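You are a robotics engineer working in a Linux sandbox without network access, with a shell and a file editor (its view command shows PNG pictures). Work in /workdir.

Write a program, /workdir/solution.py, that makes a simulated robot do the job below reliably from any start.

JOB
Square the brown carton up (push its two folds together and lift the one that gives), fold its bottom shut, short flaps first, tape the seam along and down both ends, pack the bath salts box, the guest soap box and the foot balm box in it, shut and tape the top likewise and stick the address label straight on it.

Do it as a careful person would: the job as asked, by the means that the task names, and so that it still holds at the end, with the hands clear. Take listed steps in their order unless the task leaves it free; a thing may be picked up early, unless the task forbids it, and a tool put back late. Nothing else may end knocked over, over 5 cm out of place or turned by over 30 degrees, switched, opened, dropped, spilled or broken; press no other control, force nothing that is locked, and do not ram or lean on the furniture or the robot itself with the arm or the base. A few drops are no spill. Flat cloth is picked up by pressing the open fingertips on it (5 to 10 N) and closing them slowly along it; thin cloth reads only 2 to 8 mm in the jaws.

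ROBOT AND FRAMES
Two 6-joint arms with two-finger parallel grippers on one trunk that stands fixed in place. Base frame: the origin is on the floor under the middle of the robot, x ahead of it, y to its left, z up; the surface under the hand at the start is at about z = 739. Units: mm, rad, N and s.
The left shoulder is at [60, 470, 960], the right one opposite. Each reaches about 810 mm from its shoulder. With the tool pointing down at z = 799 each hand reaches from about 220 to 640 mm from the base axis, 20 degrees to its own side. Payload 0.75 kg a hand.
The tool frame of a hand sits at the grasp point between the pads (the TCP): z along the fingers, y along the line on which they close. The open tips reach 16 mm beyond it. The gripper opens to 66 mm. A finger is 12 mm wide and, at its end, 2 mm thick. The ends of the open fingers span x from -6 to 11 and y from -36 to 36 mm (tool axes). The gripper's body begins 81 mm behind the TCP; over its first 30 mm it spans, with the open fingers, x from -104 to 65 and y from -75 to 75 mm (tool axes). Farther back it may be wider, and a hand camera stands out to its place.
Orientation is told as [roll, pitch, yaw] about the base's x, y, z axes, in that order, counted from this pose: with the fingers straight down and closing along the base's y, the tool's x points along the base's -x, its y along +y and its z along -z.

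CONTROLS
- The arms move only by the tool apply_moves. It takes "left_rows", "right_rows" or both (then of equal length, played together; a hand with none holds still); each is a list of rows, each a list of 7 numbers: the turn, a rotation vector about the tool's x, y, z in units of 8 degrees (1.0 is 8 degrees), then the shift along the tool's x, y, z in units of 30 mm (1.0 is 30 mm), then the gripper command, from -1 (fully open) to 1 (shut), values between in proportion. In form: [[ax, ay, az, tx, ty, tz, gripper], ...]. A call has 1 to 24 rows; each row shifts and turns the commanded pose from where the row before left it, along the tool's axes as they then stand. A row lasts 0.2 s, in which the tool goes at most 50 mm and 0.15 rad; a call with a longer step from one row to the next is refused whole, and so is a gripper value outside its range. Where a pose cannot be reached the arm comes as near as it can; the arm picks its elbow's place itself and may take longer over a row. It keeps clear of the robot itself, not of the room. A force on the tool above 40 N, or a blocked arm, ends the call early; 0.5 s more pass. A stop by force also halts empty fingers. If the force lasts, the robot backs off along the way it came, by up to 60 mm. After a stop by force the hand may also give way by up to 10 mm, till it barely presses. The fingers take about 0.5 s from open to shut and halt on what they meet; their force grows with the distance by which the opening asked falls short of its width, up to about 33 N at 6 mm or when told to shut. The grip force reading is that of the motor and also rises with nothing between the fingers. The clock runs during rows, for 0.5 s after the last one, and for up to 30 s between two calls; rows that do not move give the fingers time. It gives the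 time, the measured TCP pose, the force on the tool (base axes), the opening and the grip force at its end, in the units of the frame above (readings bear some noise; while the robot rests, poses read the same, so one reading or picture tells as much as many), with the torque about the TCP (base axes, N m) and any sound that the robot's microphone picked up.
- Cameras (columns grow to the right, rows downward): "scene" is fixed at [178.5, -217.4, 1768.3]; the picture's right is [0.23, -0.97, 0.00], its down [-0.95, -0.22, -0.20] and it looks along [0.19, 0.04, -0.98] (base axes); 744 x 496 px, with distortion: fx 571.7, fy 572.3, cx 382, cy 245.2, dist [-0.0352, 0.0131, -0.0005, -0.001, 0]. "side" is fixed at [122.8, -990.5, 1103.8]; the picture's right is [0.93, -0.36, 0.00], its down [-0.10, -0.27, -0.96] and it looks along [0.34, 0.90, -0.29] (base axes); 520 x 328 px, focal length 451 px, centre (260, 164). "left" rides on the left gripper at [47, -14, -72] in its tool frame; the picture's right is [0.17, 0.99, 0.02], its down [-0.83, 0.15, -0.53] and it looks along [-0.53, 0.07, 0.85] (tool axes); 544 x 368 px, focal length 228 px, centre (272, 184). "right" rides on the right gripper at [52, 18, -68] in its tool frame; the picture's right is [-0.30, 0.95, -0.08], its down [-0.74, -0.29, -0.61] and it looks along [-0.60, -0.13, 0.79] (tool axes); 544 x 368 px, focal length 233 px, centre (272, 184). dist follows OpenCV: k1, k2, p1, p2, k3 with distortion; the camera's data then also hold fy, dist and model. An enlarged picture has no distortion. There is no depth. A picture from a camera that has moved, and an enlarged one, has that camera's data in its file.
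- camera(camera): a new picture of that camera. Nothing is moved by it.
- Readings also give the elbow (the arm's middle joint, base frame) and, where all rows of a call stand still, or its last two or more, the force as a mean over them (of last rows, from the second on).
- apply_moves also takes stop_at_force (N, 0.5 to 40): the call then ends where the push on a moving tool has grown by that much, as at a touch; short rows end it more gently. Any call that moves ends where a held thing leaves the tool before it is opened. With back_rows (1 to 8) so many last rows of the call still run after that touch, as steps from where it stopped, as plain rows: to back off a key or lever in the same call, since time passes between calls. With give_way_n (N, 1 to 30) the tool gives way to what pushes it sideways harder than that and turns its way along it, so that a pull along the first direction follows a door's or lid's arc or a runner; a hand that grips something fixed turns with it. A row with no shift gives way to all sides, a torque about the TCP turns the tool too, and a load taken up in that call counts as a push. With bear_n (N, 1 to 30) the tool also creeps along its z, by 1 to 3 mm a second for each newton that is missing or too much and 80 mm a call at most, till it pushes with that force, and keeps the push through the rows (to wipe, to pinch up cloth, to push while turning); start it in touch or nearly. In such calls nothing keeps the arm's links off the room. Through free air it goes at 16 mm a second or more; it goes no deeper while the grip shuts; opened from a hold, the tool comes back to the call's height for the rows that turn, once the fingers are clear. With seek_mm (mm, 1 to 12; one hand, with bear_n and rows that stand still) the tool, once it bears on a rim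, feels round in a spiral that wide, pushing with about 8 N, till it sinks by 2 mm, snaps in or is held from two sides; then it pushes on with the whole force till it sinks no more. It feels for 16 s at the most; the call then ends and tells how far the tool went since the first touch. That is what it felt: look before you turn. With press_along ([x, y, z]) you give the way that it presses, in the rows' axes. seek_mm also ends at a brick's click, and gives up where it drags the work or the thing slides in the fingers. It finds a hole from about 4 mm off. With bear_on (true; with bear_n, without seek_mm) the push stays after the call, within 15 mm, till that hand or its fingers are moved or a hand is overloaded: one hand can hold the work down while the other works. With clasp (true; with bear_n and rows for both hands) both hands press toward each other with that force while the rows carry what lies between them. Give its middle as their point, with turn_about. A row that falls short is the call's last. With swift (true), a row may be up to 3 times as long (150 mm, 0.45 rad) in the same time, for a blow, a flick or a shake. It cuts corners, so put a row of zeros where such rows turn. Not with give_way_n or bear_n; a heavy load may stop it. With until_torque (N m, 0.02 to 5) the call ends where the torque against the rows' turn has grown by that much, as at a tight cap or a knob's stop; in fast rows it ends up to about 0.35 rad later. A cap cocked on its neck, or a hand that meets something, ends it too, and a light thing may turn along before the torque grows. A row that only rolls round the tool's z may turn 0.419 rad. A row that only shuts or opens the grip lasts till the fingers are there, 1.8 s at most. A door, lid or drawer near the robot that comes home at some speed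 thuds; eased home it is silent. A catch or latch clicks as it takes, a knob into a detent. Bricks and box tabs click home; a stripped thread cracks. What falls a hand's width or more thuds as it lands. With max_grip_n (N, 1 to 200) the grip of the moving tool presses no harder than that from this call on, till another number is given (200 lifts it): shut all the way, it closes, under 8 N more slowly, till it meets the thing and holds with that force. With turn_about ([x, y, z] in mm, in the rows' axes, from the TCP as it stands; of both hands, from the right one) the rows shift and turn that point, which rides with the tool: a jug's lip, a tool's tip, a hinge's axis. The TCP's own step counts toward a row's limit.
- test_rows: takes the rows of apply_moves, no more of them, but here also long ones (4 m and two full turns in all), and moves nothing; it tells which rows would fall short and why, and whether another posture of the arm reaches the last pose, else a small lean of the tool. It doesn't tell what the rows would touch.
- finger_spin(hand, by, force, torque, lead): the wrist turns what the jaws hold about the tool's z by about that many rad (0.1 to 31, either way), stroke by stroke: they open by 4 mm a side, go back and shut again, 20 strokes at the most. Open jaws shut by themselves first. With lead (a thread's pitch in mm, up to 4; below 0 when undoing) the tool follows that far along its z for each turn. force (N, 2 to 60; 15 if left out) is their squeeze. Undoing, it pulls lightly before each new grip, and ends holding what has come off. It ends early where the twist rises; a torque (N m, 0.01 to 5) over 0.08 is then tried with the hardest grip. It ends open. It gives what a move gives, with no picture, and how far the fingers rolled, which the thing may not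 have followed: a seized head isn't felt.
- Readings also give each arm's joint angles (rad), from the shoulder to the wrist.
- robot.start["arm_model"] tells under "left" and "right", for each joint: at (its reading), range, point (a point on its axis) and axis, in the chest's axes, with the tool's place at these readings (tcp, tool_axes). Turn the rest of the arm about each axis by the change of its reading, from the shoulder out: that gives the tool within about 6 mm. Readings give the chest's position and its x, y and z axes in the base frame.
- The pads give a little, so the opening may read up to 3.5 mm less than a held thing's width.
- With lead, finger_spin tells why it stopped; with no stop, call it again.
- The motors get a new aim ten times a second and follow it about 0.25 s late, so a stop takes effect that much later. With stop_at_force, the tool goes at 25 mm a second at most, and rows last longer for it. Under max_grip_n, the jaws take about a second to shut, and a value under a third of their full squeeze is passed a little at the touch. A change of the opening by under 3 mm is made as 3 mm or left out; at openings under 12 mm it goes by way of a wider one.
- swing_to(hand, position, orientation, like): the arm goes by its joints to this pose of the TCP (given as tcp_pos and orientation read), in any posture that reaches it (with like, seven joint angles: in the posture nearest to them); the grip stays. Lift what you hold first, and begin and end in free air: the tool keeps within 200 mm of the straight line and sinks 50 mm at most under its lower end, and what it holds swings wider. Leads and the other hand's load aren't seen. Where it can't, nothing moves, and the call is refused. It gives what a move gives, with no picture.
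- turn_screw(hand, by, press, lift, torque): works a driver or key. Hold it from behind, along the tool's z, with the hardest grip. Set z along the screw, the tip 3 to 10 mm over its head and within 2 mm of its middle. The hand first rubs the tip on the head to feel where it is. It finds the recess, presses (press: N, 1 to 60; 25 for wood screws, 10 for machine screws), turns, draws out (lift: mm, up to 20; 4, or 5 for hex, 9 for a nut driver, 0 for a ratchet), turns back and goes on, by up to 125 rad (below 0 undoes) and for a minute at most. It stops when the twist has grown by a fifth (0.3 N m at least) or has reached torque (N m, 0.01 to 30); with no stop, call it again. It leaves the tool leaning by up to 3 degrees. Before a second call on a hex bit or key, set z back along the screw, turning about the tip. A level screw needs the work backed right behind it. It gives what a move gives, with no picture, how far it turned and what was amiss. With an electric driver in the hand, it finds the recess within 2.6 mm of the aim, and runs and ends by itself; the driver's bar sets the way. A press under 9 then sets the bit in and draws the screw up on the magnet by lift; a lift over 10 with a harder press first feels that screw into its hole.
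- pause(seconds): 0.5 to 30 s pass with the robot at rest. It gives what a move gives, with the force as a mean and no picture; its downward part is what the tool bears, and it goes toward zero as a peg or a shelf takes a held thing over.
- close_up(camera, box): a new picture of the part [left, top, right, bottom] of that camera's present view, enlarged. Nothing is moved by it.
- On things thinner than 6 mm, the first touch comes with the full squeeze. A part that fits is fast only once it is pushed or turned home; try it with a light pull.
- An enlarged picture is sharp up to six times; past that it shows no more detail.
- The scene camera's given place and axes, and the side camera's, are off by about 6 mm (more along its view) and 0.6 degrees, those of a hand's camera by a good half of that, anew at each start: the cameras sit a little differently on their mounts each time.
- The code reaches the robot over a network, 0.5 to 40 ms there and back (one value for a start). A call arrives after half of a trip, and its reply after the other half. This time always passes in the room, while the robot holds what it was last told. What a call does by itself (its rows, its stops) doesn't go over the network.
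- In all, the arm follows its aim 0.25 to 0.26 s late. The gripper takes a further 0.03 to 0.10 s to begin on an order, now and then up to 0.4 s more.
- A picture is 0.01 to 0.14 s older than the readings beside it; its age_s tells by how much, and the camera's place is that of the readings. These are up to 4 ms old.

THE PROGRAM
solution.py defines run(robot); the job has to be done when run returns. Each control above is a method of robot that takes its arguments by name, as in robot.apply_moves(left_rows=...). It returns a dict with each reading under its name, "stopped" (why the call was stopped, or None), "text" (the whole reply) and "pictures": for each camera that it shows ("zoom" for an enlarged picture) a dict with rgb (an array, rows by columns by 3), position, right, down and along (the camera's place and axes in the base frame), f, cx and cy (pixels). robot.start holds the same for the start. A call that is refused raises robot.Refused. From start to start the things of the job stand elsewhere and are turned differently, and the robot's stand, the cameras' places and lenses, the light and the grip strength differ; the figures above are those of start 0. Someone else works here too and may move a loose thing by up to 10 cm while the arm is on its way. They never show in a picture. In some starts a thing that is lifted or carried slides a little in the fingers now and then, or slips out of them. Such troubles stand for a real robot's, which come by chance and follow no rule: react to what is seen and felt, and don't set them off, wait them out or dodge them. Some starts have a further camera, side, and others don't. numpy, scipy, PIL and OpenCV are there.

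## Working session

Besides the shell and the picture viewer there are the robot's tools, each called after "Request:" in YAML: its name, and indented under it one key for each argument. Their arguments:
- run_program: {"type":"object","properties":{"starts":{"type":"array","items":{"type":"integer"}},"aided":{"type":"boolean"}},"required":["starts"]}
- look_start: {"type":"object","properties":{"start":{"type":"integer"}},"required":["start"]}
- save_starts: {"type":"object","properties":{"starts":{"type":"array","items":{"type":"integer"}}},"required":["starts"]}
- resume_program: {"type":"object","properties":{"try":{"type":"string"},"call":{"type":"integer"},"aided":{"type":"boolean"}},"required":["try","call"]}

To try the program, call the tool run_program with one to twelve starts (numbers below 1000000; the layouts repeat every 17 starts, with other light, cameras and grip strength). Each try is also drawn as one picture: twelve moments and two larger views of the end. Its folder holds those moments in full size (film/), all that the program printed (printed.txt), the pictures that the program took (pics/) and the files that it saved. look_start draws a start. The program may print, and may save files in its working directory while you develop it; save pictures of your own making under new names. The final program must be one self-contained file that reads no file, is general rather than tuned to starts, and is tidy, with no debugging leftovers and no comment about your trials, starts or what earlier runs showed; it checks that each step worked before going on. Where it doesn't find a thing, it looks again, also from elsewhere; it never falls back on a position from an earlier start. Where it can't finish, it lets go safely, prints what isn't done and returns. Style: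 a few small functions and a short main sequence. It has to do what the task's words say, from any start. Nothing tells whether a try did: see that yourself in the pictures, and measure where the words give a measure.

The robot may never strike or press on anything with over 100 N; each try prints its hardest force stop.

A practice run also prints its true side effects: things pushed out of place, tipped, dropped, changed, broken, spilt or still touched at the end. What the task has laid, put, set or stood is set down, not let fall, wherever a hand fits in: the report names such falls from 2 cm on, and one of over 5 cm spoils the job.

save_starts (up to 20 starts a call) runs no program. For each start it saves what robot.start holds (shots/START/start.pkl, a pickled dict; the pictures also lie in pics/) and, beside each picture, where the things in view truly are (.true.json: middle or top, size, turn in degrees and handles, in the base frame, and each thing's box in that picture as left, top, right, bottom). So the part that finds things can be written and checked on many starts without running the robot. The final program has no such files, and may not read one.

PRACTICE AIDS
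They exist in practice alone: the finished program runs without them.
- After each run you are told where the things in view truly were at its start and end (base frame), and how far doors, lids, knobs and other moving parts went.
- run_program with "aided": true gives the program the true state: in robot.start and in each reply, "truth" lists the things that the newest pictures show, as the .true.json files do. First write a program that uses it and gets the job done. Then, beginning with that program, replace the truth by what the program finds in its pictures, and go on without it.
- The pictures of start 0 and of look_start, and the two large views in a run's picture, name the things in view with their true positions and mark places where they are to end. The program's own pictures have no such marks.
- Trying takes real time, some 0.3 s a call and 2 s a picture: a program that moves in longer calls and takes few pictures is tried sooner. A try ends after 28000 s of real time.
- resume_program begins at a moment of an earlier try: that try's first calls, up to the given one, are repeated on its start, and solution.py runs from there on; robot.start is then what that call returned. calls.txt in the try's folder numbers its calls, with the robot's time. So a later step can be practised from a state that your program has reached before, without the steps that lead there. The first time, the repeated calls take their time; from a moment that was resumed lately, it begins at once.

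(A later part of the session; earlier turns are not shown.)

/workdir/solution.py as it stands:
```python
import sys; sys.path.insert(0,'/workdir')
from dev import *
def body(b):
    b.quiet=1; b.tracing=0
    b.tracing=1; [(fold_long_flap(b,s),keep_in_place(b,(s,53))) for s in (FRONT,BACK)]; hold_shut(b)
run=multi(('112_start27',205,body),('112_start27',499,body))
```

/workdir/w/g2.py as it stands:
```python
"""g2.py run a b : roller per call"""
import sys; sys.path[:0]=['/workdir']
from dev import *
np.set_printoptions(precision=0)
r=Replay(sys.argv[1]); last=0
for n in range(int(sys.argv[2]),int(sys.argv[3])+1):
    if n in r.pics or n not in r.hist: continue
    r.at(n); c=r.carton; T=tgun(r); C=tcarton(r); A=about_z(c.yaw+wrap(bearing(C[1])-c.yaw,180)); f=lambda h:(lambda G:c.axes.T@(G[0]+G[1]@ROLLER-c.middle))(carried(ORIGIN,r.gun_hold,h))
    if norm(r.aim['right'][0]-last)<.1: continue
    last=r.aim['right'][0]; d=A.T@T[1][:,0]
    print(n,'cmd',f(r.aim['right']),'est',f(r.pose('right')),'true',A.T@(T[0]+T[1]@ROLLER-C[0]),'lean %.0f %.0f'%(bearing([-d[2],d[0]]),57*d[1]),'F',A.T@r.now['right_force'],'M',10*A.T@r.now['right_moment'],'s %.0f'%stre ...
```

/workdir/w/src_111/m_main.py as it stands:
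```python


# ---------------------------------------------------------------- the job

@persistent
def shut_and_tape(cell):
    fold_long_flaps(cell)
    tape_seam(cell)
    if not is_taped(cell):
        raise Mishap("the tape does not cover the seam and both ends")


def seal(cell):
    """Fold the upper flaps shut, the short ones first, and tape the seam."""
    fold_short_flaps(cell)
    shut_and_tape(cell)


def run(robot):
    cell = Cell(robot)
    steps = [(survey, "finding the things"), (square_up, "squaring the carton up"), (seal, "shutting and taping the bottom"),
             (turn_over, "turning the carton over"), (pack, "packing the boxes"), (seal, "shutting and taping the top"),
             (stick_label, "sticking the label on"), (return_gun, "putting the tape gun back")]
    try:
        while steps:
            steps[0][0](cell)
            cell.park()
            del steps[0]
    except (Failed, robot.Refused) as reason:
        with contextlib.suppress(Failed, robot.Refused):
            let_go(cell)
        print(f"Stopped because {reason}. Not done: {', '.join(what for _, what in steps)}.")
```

```bash
cd /workdir && export OMP_NUM_THREADS=1; python3 w/g2.py 112_start22 633 660 | sed 's/  */ /g;s/\.//g' | cut -c1-170; echo; python3 w/g2.py 112_start19 613 630 | sed 's/  */ /g;s/\.//g' | cut -c1-170; echo; python3 w/g2.py 112_start25 586 603 | sed 's/  */ /g;s/\.//g' | cut -c1-170; grep -h "hold" runs/112_start{22,19}/log.txt | sed 's/  */ /g'
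```

```text
634 cmd [130 -0 22] est [130 -5 20] true [130 -4 12] lean -41 0 F [-7 -6 -3] M [-0 -3 -1] s 514 C [3 4 3]
635 cmd [104 0 24] est [123 -5 20] true [127 -3 8] lean -38 2 F [12 6 -6] M [-0 -6 2] s 498 C [3 4 3]
637 cmd [40 -8 51] est [43 5 67] true [42 -6 63] lean 0 -0 F [2 4 4] M [-3 4 1] s 394 C [3 4 3]
642 cmd [-70 -4 51] est [-63 5 65] true [-58 -9 64] lean 26 -2 F [ 4 -4 3] M [ 0 -3 1] s 416 C [3 4 3]
649 cmd [-130 6 40] est [-130 3 39] true [-129 -13 39] lean 62 -5 F [ 7 -5 -3] M [-0 5 1] s 528 C [3 4 3]
651 cmd [-96 6 44] est [-114 4 40] true [-127 -27 27] lean 55 -9 F [-11 7 -7] M [-0 7 -3] s 506 C [3 4 3]
652 cmd [-92 6 44] est [-111 3 40] true [-128 -30 24] lean 53 -9 F [-11 6 -7] M [-0 7 -3] s 503 C [3 4 3]
653 cmd [-88 6 44] est [-107 4 39] true [-129 -33 21] lean 52 -10 F [-12 6 -6] M [-0 7 -3] s 500 C [3 4 3]
654 cmd [-86 5 14] est [-105 5 10] true [-130 -36 -6] lean 45 -12 F [-10 7 -8] M [ 2 6 -1] s 482 C [3 4 3]
655 cmd [-86 5 14] est [-106 4 10] true [-134 -36 -3] lean 36 -12 F [-10 6 -7] M [ 2 5 -1] s 462 C [3 4 3]
656 cmd [-86 4 14] est [-108 4 12] true [-136 -37 2] lean 30 -11 F [-9 6 -6] M [ 2 6 -1] s 447 C [3 4 3]
657 cmd [-86 3 14] est [-111 4 13] true [-142 -36 5] lean 23 -11 F [-9 5 -5] M [ 0 5 -2] s 435 C [3 4 3]
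658 cmd [-150 3 106] est [-154 3 106] true [-169 3 96] lean 25 0 F [-1 1 -7] M [2 2 1] s 498 C [3 4 3]

613 cmd [40 -8 52] est [40 4 66] true [37 -1 64] lean -1 0 F [1 4 3] M [-1 3 0] s 375 C [ 3 5 -1]
614 cmd [-70 -4 51] est [-62 5 66] true [-57 0 64] lean 25 -2 F [ 4 -3 6] M [-0 -4 1] s 421 C [ 3 5 -1]
622 cmd [-130 6 40] est [-133 4 37] true [-128 3 36] lean 61 -4 F [ 6 -3 -3] M [-0 5 1] s 548 C [ 3 5 -0]
624 cmd [-96 6 44] est [-118 1 36] true [-127 -15 25] lean 53 -6 F [-13 6 -6] M [-0 9 -3] s 522 C [ 3 5 -1]
625 cmd [-94 5 14] est [-113 2 8] true [-128 -23 -5] lean 46 -10 F [-12 5 -7] M [ 1 7 -1] s 504 C [ 3 5 -0]
626 cmd [-94 5 14] est [-114 2 8] true [-133 -23 -3] lean 37 -9 F [-11 5 -7] M [ 2 7 -1] s 479 C [ 3 5 -0]
627 cmd [-94 4 14] est [-115 1 9] true [-135 -22 -1] lean 30 -9 F [-11 5 -6] M [ 1 6 -2] s 465 C [ 3 5 -0]
628 cmd [-94 3 14] est [-118 1 11] true [-139 -21 3] lean 25 -8 F [-10 6 -6] M [ 1 6 -1] s 450 C [ 3 5 -0]
629 cmd [-150 3 106] est [-153 2 105] true [-159 10 98] lean 27 -1 F [-3 3 -6] M [1 2 1] s 512 C [ 3 5 -0]

586 cmd [40 -8 53] est [40 2 66] true [39 2 63] lean -1 2 F [2 6 1] M [-1 3 0] s 383 C [ 0 5 -1]
587 cmd [-70 -4 51] est [-63 3 66] true [-63 2 62] lean 24 1 F [ 3 -3 4] M [ 1 -3 1] s 407 C [ 0 5 -1]
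593 cmd [-130 6 40] est [-131 4 37] true [-130 -0 34] lean 60 -2 F [ 7 -4 -3] M [-1 4 1] s 515 C [ 0 5 -1]
595 cmd [-96 6 44] est [-121 3 39] true [-126 -1 30] lean 55 -0 F [-13 5 -6] M [-1 9 -2] s 491 C [ 0 5 -1]
596 cmd [-94 5 14] est [-118 4 9] true [-125 1 -1] lean 48 0 F [-12 6 -7] M [ 1 8 -0] s 473 C [ 0 5 -1]
597 cmd [-94 5 14] est [-118 3 10] true [-128 2 1] lean 39 0 F [-10 6 -8] M [1 7 0] s 454 C [ 0 5 -1]
598 cmd [-150 3 106] est [-153 2 105] true [-166 1 99] lean 25 -1 F [-1 1 -8] M [1 3 1] s 488 C [ 0 5 -1]
[277] hold [ 2.2 0.7 -4.8 -1.7 2.3 0.2] [64.8]
[287] hold [2.3 0.2 0.8 1.9 4. 0.3] [76.3]
[295] hold [ 0.5 0. 1.8 -1.4 2.4 1.2] [61.1]
[346] hold [ 4.4 0.9 -3. -2.1 1.1 0.8] [66.9]
[356] hold [ 3.4 0.3 1.1 2.3 3.8 -0. ] [74.3]
[363] hold [ 1.7 -0.1 1.9 -1.3 1.9 1.3] [61.]
[633] hold [ 5.8 0.9 -3.4 -2.1 1.6 0.7] [65.4]
[643] hold [ 2.8 -0.2 1.8 1.2 4.7 -0. ] [78.1]
[650] hold [ 0.8 -0.3 2.5 -1.2 4.1 1.3] [60.8]
[288] hold [ 1.8 -0.3 -7.2 0.3 -0.7 -0.7] [54.7]
[298] hold [-4.4 -0.9 5.5 0.1 3.9 -0.6] [42.5]
[304] hold [-3.9 0. 8.5 0.1 3.9 -0.6] [52.1]
[605] hold [ 3.8 -0.2 -7.7 0.3 0.8 -0.5] [56.2]
[615] hold [-5. -1.1 4.3 0.3 4.2 -0.5] [34.8]
[623] hold [-3.7 0.3 7.5 0.7 3.6 -1.2] [49.3]
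```

```bash
cd /workdir; ls; wc -l src/*.py; cat rs.sh all.sh lg.sh; cat build.py; ls runs | tail -20
```

```text
__pycache__
all.sh
build.py
dev.py
dry.py
ex.py
fitk.py
last.sh
lay.py
lg.sh
lib0.py
mont.py
pics
rm.py
rs.sh
runs
shots
solution.py
src
start0
sub.py
w
   191 src/a1_geom.py
    49 src/a2_solids.py
   214 src/b_arms.py
   179 src/c1_sight.py
    39 src/c2_carton.py
   176 src/c3_find.py
    67 src/d_calibrate.py
   136 src/e_cell.py
    93 src/f_boxes.py
   291 src/g_square.py
   231 src/h_flaps.py
   253 src/i_tape.py
   111 src/j_flip.py
    87 src/k_pack.py
   102 src/l_label.py
    31 src/m_main.py
  2250 total
#!/bin/bash
# rs.sh rundir call 'body code' : write a resuming solution.py
printf "import sys; sys.path.insert(0,'/workdir')\nfrom dev import *\ndef body(b):\n    b.quiet=1; b.tracing=0\n    $3\nrun=harness(body,('$1',$2))\n" > /workdir/solution.py
#!/bin/bash
# logs of the last run number (TAIL lines each)
cd /workdir; r=${1:-$(ls runs | tail -1 | cut -c1-3)}; for d in $(ls -dv runs/${r}_*); do echo "## $d"; grep -E "${G:-.}" $d/log.txt | sed 's/ bw=[0-9]*//; s/ rw=[0-9]*//g; s/\.0\b//g; s/  */ /g; s/, / /g' | cut -c1-${W:-200} | tail -${TAIL:-8}; done
#!/bin/bash
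# lg.sh rundir from to : compact log between call numbers
awk -v a=${2:-0} -v b=${3:-99999} '{if(match($0,/^\[[0-9]+\]/))n=substr($0,2,RLENGTH-2)+0; if(n>=a&&n<=b)print}' /workdir/runs/$1/log.txt | grep -E "${G:-.}" | grep -vE '^ +[~^]+$' | sed "s/ bw=[0-9]*//; s/ rw=[0-9]*//g; s/\([0-9]\)\.[0-9]\?/\1/g; s/  */ /g; s/, / /g; s/\[ /[/g; s/ \]/]/g; s/STOP \['heard: \(.*\)'\]/\1/; s/ | *$//" | cut -c1-${W:-170}
"""concatenate src into a self-contained file (default w/final.py)"""
import glob,sys
s=''.join(open(f).read() for f in sorted(glob.glob('/workdir/src/*.py')))
s=''.join(l for l in s.splitlines(True) if not l.rstrip().endswith('# DEV'))
compile(s,'x','exec'); open(sys.argv[1] if len(sys.argv)>1 else '/workdir/w/final.py','w').write(s); print(len(s.splitlines()),'lines')
111_start22
111_start23
111_start24
111_start25
111_start27
111_start28
111_start30
112_start17
112_start18
112_start19
112_start20
112_start21
112_start22
112_start23
112_start24
112_start25
112_start27
112_start28
112_start32
113_start27
```

```bash
cd /workdir; cat src/m_main.py src/l_label.py; cat w/whole.py
```

```text
# ---------------------------------------------------------------- the job

@persistent
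def shut_and_tape(cell):
    hold_shut(cell)
    tape_seam(cell)
    if not is_taped(cell):
        raise Mishap("the tape does not cover the seam and both ends")


def seal(cell):
    fold_flaps(cell)
    shut_and_tape(cell)


def run(robot):
    cell = Cell(robot)
    steps = [(survey, "finding the things"), (square_up, "squaring the carton up"), (seal, "shutting and taping the bottom"),
             (turn_over, "turning the carton over"), (pack, "packing the boxes"), (seal, "shutting and taping the top"),
             (stick_label, "sticking the label on"), (return_gun, "putting the tape gun back")]
    try:
        while steps:
            steps[0][0](cell)
            cell.park()
            del steps[0]
    except (Failed, robot.Refused) as reason:
        with contextlib.suppress(Failed, robot.Refused):
            let_go(cell)
        print(f"Stopped because {reason}. Not done: {', '.join(what for _, what in steps)}.")


# ---------------------------------------------------------------- the label

def label_grasp(label, askew, roll, back, up, dip):
    """One finger over and one under the label's free end, which bends up with them."""
    R = label[1] @ about_y(dip)
    return tips_at(label[0] + label[1] @ [-19 - back, 0, up] - 24 * R[:, 0], R @ leaning(heading(askew), 90, roll))


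def label_spot(carton):
    return carton.at(0, 24, HALF_HEIGHT[0] + CARD / 2), carton.axes


def label_paths(label, spot, askew, roll, dip):
    """The left hand's ways to draw the label off the feeder and to lay it down, far end first."""
    low = -24 * sin(dip)
    return ([label_grasp(label, askew, roll, *step, dip) for step in ((28, 60), (28, low), (1, low), (0, 0), (25, 25), (45, 110))],
            [label_grasp(spot, askew, roll, *step) for step in ((0, 110, 0), (-15, 65, 24), (-5, 25, 26), (0, 2, 28), (38, 20, 28), (60, 70, 28))])


def plan_label(cell):
    def margins(paths):
        for path in paths:
            yield 592 - max(stretch("left", pose) for pose in path)
            yield from cell.margins("left", path, cell.obstacles("feeder"), 36)
        yield gap(hand_blocks("left", paths[0][1], 36), TRUNK) - 10

    return best((label_paths(cell.label, label_spot(cell.carton), askew, roll, dip)
                 for dip in (20, 30) for askew in (-30, -38, -20, -46) for roll in (90, -90)), margins, 10, "handle the label")


def dab_pose(carton, *place):
    middle, axes = label_spot(carton)
    return tips_at(middle + axes @ place, axes @ leaning(heading(110), 24))


def draw_forward(cell, distance):
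    """Slide the shut carton toward the right shoulder under the fingertips."""
    path = [tips_at(cell.carton.at(0, -40 - y, HALF_HEIGHT[0] + z), cell.carton.axes @ leaning(Y, 0))
            for y, z in ((0, 50), (0, 0), (distance, 0), (distance, 50))]
    cell.reach(right=path, right_width=0, height=950)
    cell.move(right=path[1], speed=60)
    cell.bear("right", 7)
    cell.move(right=path[2], speed=50)
    cell.bear("right", 0)
    cell.move(right=path[3])
    cell.park()
    cell.carton = cell.carton._replace(middle=cell.carton.at(0, -distance, 0))


def take_label(cell):
    """Draw the label off the feeder and hold it over the carton. Gives the way down, for how it sits in the fingers."""
    for _ in range(8):
        cell.park()
        cell.see_label(cell.label[0], 200)
        carton = see_standing(cell)
        take, lay = plan_label(cell)
        room = gap(hand_blocks("left", take[1], 36), carton.blocks())
        if room < 8:
            draw_forward(cell, 25 - room)
            continue
        cell.reach(take, left_width=36, height=980)
        seen = refind_label(cell.eyes.around(cell.label[0], 120), cell.label)
        if seen is not None and norm(seen[0] - cell.label[0]) < 4:
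            cell.arrive(take[1])
            cell.track(take[2], speed=50)
            cell.grip["left"] = 1
            cell.move(take[3], speed=15, rest=4)
            cell.move(take[4:], speed=60)
            cell.reach(lay, height=980)
            cell.settle(lay[0])
            middle, axes = shifted(label_spot(carton), 103 * Z)
            seen = find_label(cell.eyes.around(middle, 110), middle[2])
            cell.say("label", seen and (axes.T @ (seen[0] - middle), rotvec(axes.T @ seen[1])[2]))  # DEV
            if seen is not None:
                return [carried(carried(lay[0], seen, (middle, axes)), lay[0], pose) for pose in lay]
    raise Failed("the label could not be taken")


def stick_label(cell):
    """Lay the label along the seam, hold it down while the fingers draw back from its glue, and press it on all over."""
    lay = take_label(cell)
    cell.arrive(lay[:2], speed=80)
    cell.track(lay[2:4], speed=50)
    hold = [dab_pose(cell.carton, 25, 0, z) for z in (60, 0)]
    dabs = [dab_pose(cell.carton, x, y, z) for x in (0, 40, -40) for y in (0, -24, 24) for z in (25, -5, -5, -5, 25)]
    cell.reach(right=hold + dabs, right_width=0, height=950)
    cell.move(right=hold, speed=60)
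    cell.bear("right", 6)
    cell.grip["left"] = 0.5
    cell.shift(7 * Z, rest=3)
    cell.move(lay[4:], speed=50)
    cell.park("left")
    cell.bear("right", 0)
    cell.move(right=hold[:1] + dabs, speed=70)
    cell.park()
    middle, axes = label_spot(see_standing(cell))
    seen = cell.seek("address label", lambda view: find_label(view, middle[2]), middle, 150)
    cell.say("label lies", axes.T @ (seen[0] - middle), rotvec(axes.T @ seen[1])[2])  # DEV
    if norm(seen[0] - middle) > 40 or norm(rotvec(axes.T @ seen[1])) > 8:
        raise Failed("the label does not lie straight on the carton")
import sys; sys.path.insert(0,'/workdir')
from dev import *
def body(b): steps(b)
run=harness(body)
```

```bash
cd /workdir; cat src/b_arms.py src/e_cell.py
```

```text
# ---------------------------------------------------------------- moving

DOWN = np.diag([-1.0, 1, -1])
STIFFNESS = np.array([43, 265, 227, 60, 37, 10.4])
SENSE = {"left": np.array([-1, 1, 1, -1, 1, -1]), "right": np.ones(6)}


class Arms:
    """Moves the two hands and keeps the books on what they were last told."""

    def __init__(self, robot):
        self.robot, self.now, self.sounds = robot, robot.start, []
        self.grip, self.push = {h: -1.0 for h in HANDS}, {h: 0 * Z for h in HANDS}
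        self.offsets = {h: np.zeros(6) for h in HANDS}
        self.aim, self.sent, self.rising, self.unsure = {}, {}, {}, set()
        self.take_stock(*HANDS)

    def call(self, control, **arguments):
        reply = getattr(self.robot, control)(**arguments)
        if "left_tcp_pos" in reply:
            self.now = reply
        self.sounds += re.findall(r"rip|snap|thud", " ".join(re.findall(r"heard.*", reply["text"])))
        return reply

    def take_stock(self, *hands):
        for hand in hands:
            self.aim[hand], self.rising[hand] = self.pose(hand), 0
            self.sent[hand] = self.as_read(hand, [self.aim[hand]])[0]
        self.unsure.update(hands)

    def reading(self, hand):
        R = Rotation.from_euler("xyz", self.now[hand + "_orientation"]).as_matrix()
        return np.array(self.now[hand + "_tcp_pos"]), R @ DOWN

    def joints(self, hand):
        q = np.degrees(self.now[hand + "_joint angles"])[[0, 1, 3, 4, 5, 6]]
        return q * SENSE[hand] + self.offsets[hand]

    def pose(self, hand):
        return nudged(hand, self.reading(hand), self.joints(hand) - self.offsets[hand], self.offsets[hand])

    def tips(self, hand):
        return tips_of(self.pose(hand))

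    def width(self, hand):
        return self.now[hand + "_grip_width"]

    def as_read(self, hand, way):
        """What the arm has to be told in order to go truly through these poses."""
        joints, told = [self.joints(hand)], []
        for pose in [self.aim[hand]] + way:
            joints.append(joints[-1] if (q := nearest(hand, pose, joints[-1])) is None else q)
        for pose, before, q in zip(way, joints[1:], joints[2:]):
            self.rising[hand] = np.clip(self.rising[hand] + (before - q) / 0.15, 0, 1)
            lead = friction_lead(hand, q, self.rising[hand], self.push[hand][2]) + force_lead(hand, q, self.push[hand])
            told.append(nudged(hand, pose, q, lead - self.offsets[hand]))
        return told

    def play(self, ways, **options):
        """Send lists of poses, a row for each. Tells whether all of them were run."""
        count = max(map(len, ways.values()))
        told = {h: [self.sent[h]] + self.as_read(h, w + w[-1:] * (count - len(w))) for h, w in ways.items()}
        parts = [max(row_count(w[i], w[i + 1], 49, 8.5) for w in told.values()) for i in range(count)]
        told = {h: w[:1] + [between(a, b, (k + 1) / n) for a, b, n in zip(w, w[1:], parts) for k in range(n)]
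                for h, w in told.items()}
        for i in range(0, sum(parts), 24):
            rows = {h + "_rows": [np.r_[rotvec(a[1].T @ b[1]) / 8, a[1].T @ (b[0] - a[0]) / 30, self.grip[h]].tolist()
                                  for a, b in zip(w[i:i + 24], w[i + 1:])] for h, w in told.items()}
            reply = self.call("apply_moves", **rows, **options)
            short = re.search(r"(left|right) hand out of reach.*?row (\d+)", reply["text"])
            self.sent.update({h: w[i + int(short[2]) if short else min(i + 24, sum(parts))] for h, w in told.items()})
            if reply["stopped"] or short:
                self.aim.update({h: self.pose(h) for h in ways})
                self.take_stock(*(HANDS if reply["stopped"] else [short[1]]))
                if (lost := re.search(r"(left|right) hand.{0,20} left the tool", reply["text"])) and self.grip[lost[1]] == 1:
                    raise Mishap("a thing slipped out of the fingers")
                return False
        self.aim.update({h: w[-1] for h, w in ways.items()})
        if "bear_n" in options:
            self.take_stock(*ways)
        return True

    def move(self, left=None, right=None, speed=150, rest=0, **options):
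        """Take one hand or both in straight lines through a pose or a list of poses."""
        paths = as_paths(left, right)
        ways = {h: [self.aim[h]] for h in paths}
        for i in range(max(map(len, paths.values()))):
            legs = {h: (ways[h][-1], p[min(i, len(p) - 1)]) for h, p in paths.items()}
            n = max(row_count(a, b, speed / 5, min(8, speed / 15)) for a, b in legs.values())
            for h, (a, b) in legs.items():
                ways[h] += [between(a, b, k / n) for k in range(1, n + 1)]
        return self.play({h: w[1:] + w[-1:] * rest for h, w in ways.items()}, **options)

    def shift(self, left=None, right=None, **options):
        return self.move(**{h: shifted(self.aim[h], by) for h, by in zip(HANDS, (left, right))
                            if by is not None}, **options)

    def settle(self, left=None, right=None, within=2.0, pressing=np.zeros(3), tries=4, **options):
        """Aim past what the soft joints leave undone till the hands are as wanted, but for the way they press."""
        goals = {h: p[0] for h, p in as_paths(left, right).items()}
        for _ in range(tries):
            lags = {h: (np.eye(3) - np.outer(pressing, pressing)) @ (p - self.pose(h)[0]) for h, (p, _) in goals.items()}
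            fixes = {h: (self.aim[h][0] + lag * min(1, 25 / norm(lag)), goals[h][1] @ self.pose(h)[1].T @ self.aim[h][1])
                     for h, lag in lags.items() if norm(lag) > within}
            if not fixes or not self.move(**fixes, **options):
                break

    def arrive(self, left=None, right=None, within=2.0, **options):
        """Move, and settle on the last poses."""
        if not self.move(left, right, **options):
            raise Mishap("an arm was stopped on its way")
        self.settle(**{h: path[-1] for h, path in as_paths(left, right).items()}, within=within)

    def leading(self, hand, pose):
        """A pose plus the lead by which the aim now runs ahead of the hand."""
        p, R = self.pose(hand)
        return pose[0] + self.aim[hand][0] - p, self.aim[hand][1] @ R.T @ pose[1]

    def track(self, left=None, right=None, speed=100):
        """Follow paths under load, pose by pose, making up for what the joints give."""
        paths = as_paths(left, right)
        return all(self.move(**{h: self.leading(h, pose) for h, pose in zip(paths, poses)}, speed=speed)
                   for poses in zip(*paths.values()))

    def bear(self, hand, force):
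        """Press straight down where the hand touches, or with 0 stop doing so."""
        before = self.push[hand]
        for share in 0.5, 1:
            self.push[hand] = before + share * (-force * Z - before)
            self.play({hand: [self.aim[hand]] * 2})

    def jaws(self, rest=3, force=200, **widths):
        self.grip.update({h: 1 - w / 33 for h, w in widths.items()})
        return self.play({h: [self.aim[h]] * (1 + rest) for h in widths}, max_grip_n=force)

    def swing_to(self, hand, q):
        """Go by the joints to a posture close by; this also settles any doubt about the arm's aim."""
        (p, R), = self.as_read(hand, [forward(hand, q)])
        with contextlib.suppress(self.robot.Refused):
            reply = self.call("swing_to", hand=hand, position=p.tolist(), orientation=Rotation.from_matrix(R @ DOWN).as_euler("xyz").tolist(),
                              like=np.insert(np.radians(q - self.offsets[hand]) * SENSE[hand], 2, 0).tolist())
            self.aim[hand], self.sent[hand] = forward(hand, q), (p, R)
            self.unsure.discard(hand)
            self.take_stock(*HANDS * bool(reply["stopped"]))

    def reach(self, left=None, right=None, height=1060, **widths):
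        """Go through free air to where paths begin, in postures that suit the whole paths."""
        self.grip.update({h[:-6]: 1 - w / 33 for h, w in widths.items()})
        goals = {h: best_posture(h, path) for h, path in as_paths(left, right).items()}
        if min(room for _, room in goals.values()) < 0:
            raise Failed("a place is out of reach")

        def way(hand):
            return swing(hand, self.joints(hand), goals[hand][0], height, 0.5 if self.push[hand].any() else 1)

        for _ in range(3):
            if self.play({h: [forward(h, q) for q in way(h) + [goals[h][0]] * 2] for h in goals}):
                for hand in self.unsure & set(goals):
                    self.swing_to(hand, goals[hand][0])
                return
            for hand in goals:
                if abs(self.joints(hand)[4]) < 12:  # rows can't steer a straight wrist
                    self.swing_to(hand, next(q for q in way(hand) if abs(q[4]) >= min(20, abs(goals[hand][0][4]))))
        raise Mishap("an arm was stopped on its way")


def friction_lead(hand, q, rising, load):
    """Degrees by which the joints' aims have to run ahead, by what they bear and the way that each last turned."""
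    elbow = 60 * cos(q[1]) + 300 * sin(q[1])
    levers = elbow + 300 * sin(q[1] + q[2]) + (forward(hand, q)[0] - SHOULDER[hand]) @ heading(q[0]) / 2
    strain = np.array([1, (levers + elbow) / 1000, (levers - 1.5 * elbow) / 450, 1, 1, 1])
    return (strain * ([0.12, -0.35, 0.05, 0.1, 0.12, 0.1] - rising * [0.24, 1.65, 0.7, 0.2, 0.4, 0.2])
            - load * rising * [0, 0.1, 0, 0, 0, 0])


def force_lead(hand, q, force):
    """Degrees by which the soft joints' aims have to run ahead for the hand to exert a force."""
    levers = np.array([forward(hand, q + e)[0] - forward(hand, q - e)[0] for e in np.eye(6) / 2]) if force.any() else np.zeros((6, 3))
    return np.degrees(np.degrees(levers) @ force / 1000 / STIFFNESS)


def swing(hand, q, goal, height, pace):
    """Postures that lead up, across and down from one to another, turning the wrist while high."""
    way, ends = [q], [forward(hand, q)[0], forward(hand, goal)[0]]
    high = [SHOULDER[hand] + outward(hand, p) * np.clip(norm((p - SHOULDER[hand])[:2]), 330, 500)
            + Z * (max(height, p[2]) - SHOULDER[hand][2]) for p in ends]
    for point, wrist in (high[0], q[3:]), (high[1], goal[3:]), (ends[1], goal[3:]):
        p, w = forward(hand, q)[0], q[3:].copy()
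        steps = np.linspace(0, 1, int(max(norm(point - p) / 10, np.abs(wrist - w).sum() / 3)) + 2)[1:]
        steerable = np.cumsum((np.abs(w[1] + steps * (wrist[1] - w[1])) > 20) + 0.001)
        for t, twist in zip(steps, steerable / steerable[-1]):
            q = place_with_wrist(hand, np.r_[q[:3], w + [twist, t, t] * (wrist - w)], p + t * (point - p))
            way.append(q)
    return thinned(hand, way + [goal], pace)


def as_paths(left, right):
    return {h: [p] if isinstance(p, tuple) else list(p) for h, p in zip(HANDS, (left, right)) if p is not None}


def thinned(hand, way, pace):
    """As few postures of a fine path as a row's limits allow."""
    kept = way[:1]
    for q, ahead in zip(way, way[1:]):
        if row_count(forward(hand, kept[-1]), forward(hand, ahead), 46 * pace, 8 * pace) > 1 or np.abs(ahead - kept[-1]).max() > 14 * pace:
            kept.append(q)
    return kept[1:] + way[-1:]


def row_count(a, b, step, angle):
    return int(max(norm(b[0] - a[0]) / step, norm(rotvec(a[1].T @ b[1])) / angle)) + 1



# ---------------------------------------------------------------- the robot at its table

LOOKOUTS = ("left", 400), ("left", 150), ("right", -200), ("right", -470), ("right", -700)


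def best(options, margins, enough, what):
    """The first option whose margins (mm or degrees) are all enough, else the one with the widest."""
    widest, choice = -np.inf, None
    for option in options:
        least = np.inf
        for margin in margins(option):
            least = min(least, margin)
            if least <= widest:
                break
        if least > widest:
            widest, choice = least, option
        if widest >= enough:
            break
    if widest < -5:
        raise NoRoom(f"there is no room to {what}")
    return choice


class Cell(Arms):
    """The arms, their eyes and what has been seen."""

    def __init__(self, robot):
        super().__init__(robot)
        self.eyes, self.table, self.edges = Eyes(self), TABLE, None
        self.flat = self.carton = self.gun = self.gun_home = self.gun_hold = self.label = self.workplace = None
        self.solids = {"trunk": TRUNK}

    def obstacles(self, *but):
        return [b for name, blocks in self.solids.items() if name not in but for b in blocks]

    def on_table(self, point):
        return min(inward @ point - distance for inward, distance in self.edges)

    def margins(self, hand, path, obstacles, width=66):
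        """The room that a hand has on a path: in its joints, to the obstacles and over the table."""
        yield best_posture(hand, path)[1] + 5
        for pose in path:
            blocks = hand_blocks(hand, pose, width)
            yield min(gap(blocks, obstacles), min(c[2] - np.abs(R[2]) @ h for c, R, h in blocks[8:]) - self.table + 5)

    def park(self, *hands):
        if goals := {h: PARK[h] for h in hands or HANDS if norm(self.aim[h][0] - PARK[h][0]) > 1}:
            self.reach(**goals)

    def seek(self, what, finder, near, radius):
        """Look for a thing; failing that, again with the free arms out of the way, then with their cameras."""
        found, free = finder(self.eyes.around(near, radius)), [hand for hand in HANDS if not self.push[hand].any()]
        if found is None and free:
            self.park(*free)
            found = finder(self.eyes.around(near, radius + 120))
        for hand, y in sorted(LOOKOUTS, key=lambda lookout: abs(lookout[1] - near[1])):
            if found is None and hand in free:
                self.reach(**{hand: tips_at([np.clip(near[0] - 130, 300, 420), y, 1040], DOWN)})
                found = finder(self.eyes.look(hand))
                self.park(hand)
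        if found is None:
            raise Failed(f"the {what} is not to be seen")
        return found

    def see_box(self, name):
        near, radius = (self.solids[name][0][0], 200) if self.solids.get(name) else (np.array([450, 110, self.table]), 340)
        self.solids[name] = [self.seek(name + " box", lambda v: find_box(v, name, self.table), near, radius)]
        return self.solids[name][0]

    def see_gun(self):
        near, radius = (self.gun[0], 260) if self.solids.get("gun") else (np.array([520, -520, self.table]), 360)
        self.gun = self.seek("tape gun", lambda v: find_gun(v, self.table), near, radius)
        self.solids["gun"] = gun_blocks(self.gun)

    def holds(self, hand):
        return self.grip[hand] == 1 and self.width(hand) > 1

    def holds_gun(self):
        return self.holds("right") and self.solids.get("gun") == []

    def see_label(self, near, radius):
        self.label = self.seek("address label", lambda v: find_label(v, self.table + 75), near, radius)
        self.solids["feeder"] = [block(*self.label, [-33, -60, -75], [85, 60, 0]), label_block(self.label)]


def survey(cell):
    """Calibrate arms and cameras on the flat carton, then find everything else."""
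    cameras = {h: (R.T @ (eye - p), R.T @ axes) for h in HANDS
               for (p, R), (eye, axes) in [(cell.pose(h), View(cell.robot.start["pictures"][h], 1).pose)]}
    cell.park()
    whole = cell.eyes.look()
    flat = cell.seek("flat carton", lambda v: find_flat(v, TABLE), np.array([450, -230, TABLE]), 380)
    middle = lying(*flat[:2], TABLE, flat[2]).middle
    views = [cell.eyes.around(middle, 250)]
    for hand in HANDS:
        for q in viewpoints(hand, cameras[hand], middle, cell.joints(hand)):
            cell.reach(**{hand: forward(hand, q)}, height=980)
            views.append(cell.eyes.look(hand))
        cell.park(hand)
    cell.flat, cell.table = calibrate(cell, cell.eyes, views, flat)
    whole.pose = corrected(whole, cell.eyes.mount["scene"], None)
    cell.edges, cell.solids["leaflet"] = find_table(whole, cell.table), find_leaflet(whole, cell.table)
    cell.see_gun()
    cell.gun_home = cell.gun
    cell.see_label(np.array([560, 120, cell.table]), 300)
    for name in BOXES:
        cell.see_box(name)


def let_go(cell):
    """Set down what the hands hold and take them out of the way."""
    cell.bear("left", 0)
    if cell.holds_gun():
        put_gun(cell, cell.gun)
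    cell.push["right"] = 0 * Z
    for hand in filter(cell.holds, HANDS):
        cell.shift(**{hand: (cell.table + 10 - cell.tips(hand)[2]) * Z}, stop_at_force=12)
    cell.jaws(left=66, right=66)
    cell.shift(70 * Z, 70 * Z)
    cell.park()


def persistent(step):
    """Makes a step, which has to begin with a look at its things, start anew after a mishap."""
    def repeated(cell, *arguments):
        for _ in range(4):
            try:
                return step(cell, *arguments)
            except Mishap:
                cell.say("MISHAP", step.__name__, traceback.format_exc().split("\n")[-2], re.findall(r", in (\w+)", traceback.format_exc())[1:])  # DEV
                let_go(cell)
        return step(cell, *arguments)

    return repeated
```

```bash
cd /workdir; cat dev.py; cat rm.py sub.py w/v.py w/h.py
```

```text
"""development harness: loads src/*.py into this namespace, logs, saves state for resume"""
import glob, pickle, time, traceback, os
for f in sorted(glob.glob('/workdir/src/*.py')): exec(compile(open(f).read(),f,'exec'))
np.set_printoptions(precision=1,suppress=True,linewidth=200)
from lib0 import project as proj0
import io
def dumps(d,me):
    class P(pickle.Pickler):
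        def persistent_id(_,o): return 'me' if o is me else None
    f=io.BytesIO(); P(f).dump(d); return f.getvalue()
def loads(x,me):
    class U(pickle.Unpickler):
        def persistent_load(_,i): return me
    return U(io.BytesIO(x)).load()
def _vs(v): return {**{k:x for k,x in v.__dict__.items() if k not in('rgb','hue','vivid','bright','hiding')},'shape':v.hue.shape}
def _vl(v,d): v.__dict__.update(d); v.hue=np.broadcast_to(0,d['shape'])
View.__getstate__,View.__setstate__=_vs,_vl
class Dev(Cell):
    def __init__(s,robot,resume=None):
        s.n=0; s.hist={}; s.log=open('log.txt','w'); s.v={}; s.truth={}; s.t0=time.time()
        if resume:
            s.robot=robot
            s.hist={k:v for k,v in pickle.load(open(f'/workdir/runs/{resume[0]}/hist.pkl','rb')).items() if k<=resume[1]}
            s.n=resume[1]; s.rising={h:0 for h in HANDS}; s.__dict__.update(loads(s.hist[s.n],s))
            s.__dict__.setdefault('edges',[(X,176),(-Y,-380)])
            if 'push' not in s.__dict__: s.push={h:Z*s.__dict__.get('load',{h:0})[h] for h in HANDS}
        else:
            Cell.__init__(s,robot); s.cams={c:{**p,'rgb':p['rgb'][:,:,:0]} for c,p in s.now['pictures'].items()}; s.note(s.now)
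    def say(s,*a): print(f'[{s.n}]',*[round(x,1) if isinstance(x,float) else x for x in a],file=s.log,flush=True)
    def note(s,r):
        for t in r.get('truth',[]): s.truth[t['name'].replace('brown carton ','')]={**t,'n':s.n}
    def save(s,disk=False):
        d={k:v for k,v in s.__dict__.items() if k not in('robot','hist','log','t0','say','trace')}; d['now']={k:v for k,v in s.now.items() if k not in('pictures','truth','text')}
        s.hist[s.n]=dumps(d,s)
        if disk: pickle.dump(s.hist,open('hist.pkl','wb'))
    def call(s,name,**kw):
        s.save(); s.n+=1
        r=Arms.call(s,name,**kw); s.note(r)
        if name in('camera','close_up'):
            pic=list(r['pictures'].values())[0]; pickle.dump(pic,open(f'p{s.n:04d}.pkl','wb'))
        if name=='apply_moves':
            extra=[l for l in r['text'].split('\n') if not l.startswith(('left_','right_','chest','t:','right joints allow','left joints allow','stops so far'))]
            if r['stopped'] or extra: s.say('STOP',extra)
        return r
    def move(s,left=None,right=None,rest=0,**kw):
        f=s.__dict__.pop('trace',None)
        if not f or not s.truth or not getattr(s,'tracing',1): return Arms.move(s,left,right,rest=rest,**kw)
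        P=as_paths(left,right); N=max(map(len,P.values()))
        for i in range(N):
            ok=Arms.move(s,**{h:p[min(i,len(p)-1)] for h,p in P.items()},rest=rest*(i==N-1),**kw)
            try: s.angles(*f(i))
            except KeyError: s.angles()
            if not ok: return False
        return True
    def show(s,*hs):
        for h in hs or HANDS:
            p,R=s.pose(h); c=s.aim[h]
            s.say(h[0],'tips',s.tips(h),'e',p-c[0],'F',s.now[h+'_force'],'w',s.width(h))
    def zoom(s,c,P,half):
        pic=s.cams[c]; u,v=proj0(pic,P)[0]; H,W=pic['rgb'].shape[:2]
        d=min(half*pic['f']/((np.array(P)-pic['position'])@pic['along']),W/2); a=d*H/W
        u=np.clip(u,d,W-d); v=np.clip(v,a,H-a)
        r=s.call('close_up',camera=c,box=[int(u-d),int(v-a),int(u+d),int(v+a)])['pictures']['zoom']
        cv2.imwrite(f'z{s.n:04d}.jpg',r['rgb'][...,::-1]); return r
    def snap(s,c):
        r=s.call('camera',camera=c)['pictures'][c]; cv2.imwrite(f'z{s.n:04d}.jpg',r['rgb'][...,::-1]); return r
    def angles(s,*pre):
        f=s.truth.get('brown carton',{})
        s.say(*pre,' '.join(f"{''.join(w[0] for w in k.split())}={t['now']:.0f}" for k,t in sorted(s.truth.items()) if 'now' in t and t['n']==s.n and abs(t['now'])>=1.5 and not(getattr(s,'quiet',0) and abs(t['now']-90)<3.5)),
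              '|',*s.fresh([f.get(k) for k in('centre','yaw','tilt')]) if f.get('n')==s.n else '')
    def fresh(s,v):
        o=getattr(s,'lastc',None); w=np.r_[v[0],v[1],v[2] or 0]
        if o is not None and np.abs(o-w).max()<1.5: return ''
        s.lastc=w; return [w]
def harness(body,resume=None):
    def run(robot):
        b=Dev(robot,resume)
        try: body(b)
        except Exception: b.say(traceback.format_exc()[-900:])
        b.save(True); b.say('END t',b.now['t'],'real',time.time()-b.t0)
    return run
STEPS=[survey,square_up,seal,turn_over,pack,seal,stick_label,return_gun]
def steps(b,first=0,last=8):
    b.quiet=1; b.tracing=0
    for i in range(max(first,b.n>0),last): STEPS[i](b); b.park(); b.say('== done',i,STEPS[i].__name__,np.r_[b.workplace.middle[:2],b.workplace.yaw] if i in(1,3) else '')
def tcarton(b):
    """true frame: centre, ex, n (front->back normal), up (toward bottom flaps), theta"""
    P={k:np.array(b.truth[k]['centre']) for k in('brown carton','back wall','left wall','right wall') if k in b.truth}
    if len(P)<3: return 0*Z,X,Y,Z,0
    if 'brown carton' in P and 'back wall' in P: C=(P['brown carton']+P['back wall'])/2
    else: C=(P['left wall']+P['right wall'])/2
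    ex=unit(C-P['left wall'] if 'left wall' in P else P['right wall']-C); w=unit(P['back wall']-C if 'back wall' in P else C-P['brown carton'])
    up=unit(np.cross(ex,w)); return C,ex,np.cross(up,ex),up,0
def hgap(b,L=None,R=None):
    L=L or b.aim['left']; R=R or b.aim['right']
    return round(gaps(body_blocks('left',L)+finger_blocks(L,33*(1-b.grip['left'])),body_blocks('right',R)+finger_blocks(R,33*(1-b.grip['right']))).min())
class Replay(Dev):
    """offline access to a run's states and pictures"""
    def __init__(s,d):
        s.d=d if '/' in d else '/workdir/runs/'+d; s.hist=pickle.load(open(s.d+'/hist.pkl','rb')); s.pics=sorted(int(f[-8:-4]) for f in glob.glob(s.d+'/p[0-9]*.pkl'))
    def at(s,n): s.__dict__.update(loads(s.hist[n],s)); return s
    def call(s,name,**kw):
        p=pickle.load(open(f'{s.d}/p{s.n:04d}.pkl','rb')); return {'pictures':{kw['camera']:p,'zoom':p}}
    def view(s,E,n):
        off=s.__dict__.get('offsets'); s.at(n); s.offsets=off or s.offsets; p=s.call(0,camera='x')['pictures']['x']; w=E.whole
        c='scene' if p['position'][2]>1500 else min(HANDS,key=lambda h:norm(s.pose(h)[0]-p['position']))
        v=E.look(c); E.whole=w or E.whole; return v
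def draw(v,blocks,im=None,col=(255,0,0),pose=None):
    im=((v.rgb*1.15).clip(0,1)*255).astype(np.uint8)[...,::-1].copy() if im is None else im; pose=pose or v.pose
    r=rims(blocks,pose[0],4); P=placed(blocks,r[:,0].astype(int),r[:,1:4])
    for p in v.pixels(P[depths(blocks,pose[0],P)>-1],pose).round().astype(int):
        if 0<=p[0]<im.shape[1] and 0<=p[1]<im.shape[0]: im[p[1],p[0]]=col
    return im
def sheet(ims,cols,w,h=None,f='/workdir/w/a.png'):
    h=h or w*2//3; out=np.zeros((h*((len(ims)-1)//cols+1),w*cols,3),np.uint8)
    for i,m in enumerate(ims):
        k=min(w/m.shape[1],h/m.shape[0]); m=cv2.resize(m,(int(m.shape[1]*k),int(m.shape[0]*k)),interpolation=cv2.INTER_AREA if k<1 else cv2.INTER_CUBIC); out[i//cols*h:,i%cols*w:][:m.shape[0],:m.shape[1]]=m
    cv2.imwrite(f,out)
def tgun(b):
    t=b.truth['red tape gun']; c=np.array(t['centre']); d=unit(c-t['handles'][0]); y=-b.pose('right')[1][:,1]
    z=unit(np.cross(d,y)); return c,np.column_stack([d,np.cross(z,d),z])@about_z(-10.2)
def getview(r,n,cam='scene'):
    r.at(n-1); E=r.eyes; r.n=n; E.arms=r; w=E.whole; v=E.look(cam); E.whole=w; return v
def multi(*cases):
    """cases: (rundir, call, body); picks the one whose recorded time matches"""
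    def run(robot):
        d,n,body=min(cases,key=lambda c:(lambda r:abs(r.now['t']-robot.start['t'])+norm(np.subtract(r.now['right_tcp_pos'],robot.start.get('right_tcp_pos',r.now['right_tcp_pos']))))(Replay(c[0]).at(c[1])))
        harness(body,(d,n))(robot)
    return run
"""rm.py 'code' dir:call ... : solution.py that resumes at any of these moments"""
import sys
open('/workdir/solution.py','w').write("import sys; sys.path.insert(0,'/workdir')\nfrom dev import *\ndef body(b):\n    b.quiet=1; b.tracing=0\n    %s\nrun=multi(%s)\n"%(sys.argv[1],','.join("('%s',%s,body)"%tuple(a.split(':')) for a in sys.argv[2:])))
def sub(f,a,b):
    f='/workdir/src/'+f+'.py' if '.' not in f else f
    s=open(f).read(); assert s.count(a)==1,(f,a[:60],s.count(a)); open(f,'w').write(s.replace(a,b))
def fun(f,name,new):
    """replace a top-level function (or method if name starts with spaces)"""
    import re
    f='/workdir/src/'+f+'.py' if '.' not in f else f; s=open(f).read(); ind=name[:len(name)-len(name.lstrip())]
    m=re.search(r'^%sdef %s\(.*?(?=^ {0,%d}\S|\Z)'%(ind,name.strip(),len(ind)),s,re.S|re.M); assert m,name
    m2=re.compile(r'^ {0,%d}\S'%len(ind),re.M).search(s,s.index('\n',m.start())); end=m2.start() if m2 else len(s)
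    tail=s[m.start():end]; tail=tail[len(tail.rstrip('\n')):]
    open(f,'w').write(s[:m.start()]+(new.strip('\n')+tail if new else '')+s[end:])
"""usage: v.py rundir n1 n2 ... : show saved pictures (no args: list)"""
import sys; sys.path[:0]=['/workdir']
from dev import *
r=Replay(sys.argv[1]); ns=[int(a) for a in sys.argv[2:]]
if not ns: print(r.pics); sys.exit()
ims=[]
for n in ns:
    n=r.pics[n] if n<0 else n
    im=pickle.load(open(f'{r.d}/p{n:04d}.pkl','rb'))['rgb'][...,::-1].copy(); cv2.putText(im,str(n),(5,25),0,0.9,(0,0,255),2); ims.append(im)
W=int(os.environ.get('W',440)); sheet(ims,min(len(ims),int(os.environ.get('C',3))),W,int(W*max(i.shape[0]/i.shape[1] for i in ims)))
"""usage: h.py rundir from to [hand]"""
import sys; sys.path[:0]=['/workdir']
from dev import *
np.set_printoptions(precision=0)
r=Replay(sys.argv[1])
for n in range(int(sys.argv[2]),int(sys.argv[3])+1):
    if n not in r.hist or n in r.pics: continue
    r.at(n)
    for h in HANDS:
        if len(sys.argv)<5 or h[0]==sys.argv[4]: print(n,h[0],r.tips(h).round().astype(int),'e',(r.pose(h)[0]-r.aim[h][0]).round().astype(int),round(norm(rotvec(r.pose(h)[1].T@r.aim[h][1]))),'F',np.round(r.now[h+'_force']).astype(int),'q',r.joints(h).round().astype(int),'w',r.width(h))
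```

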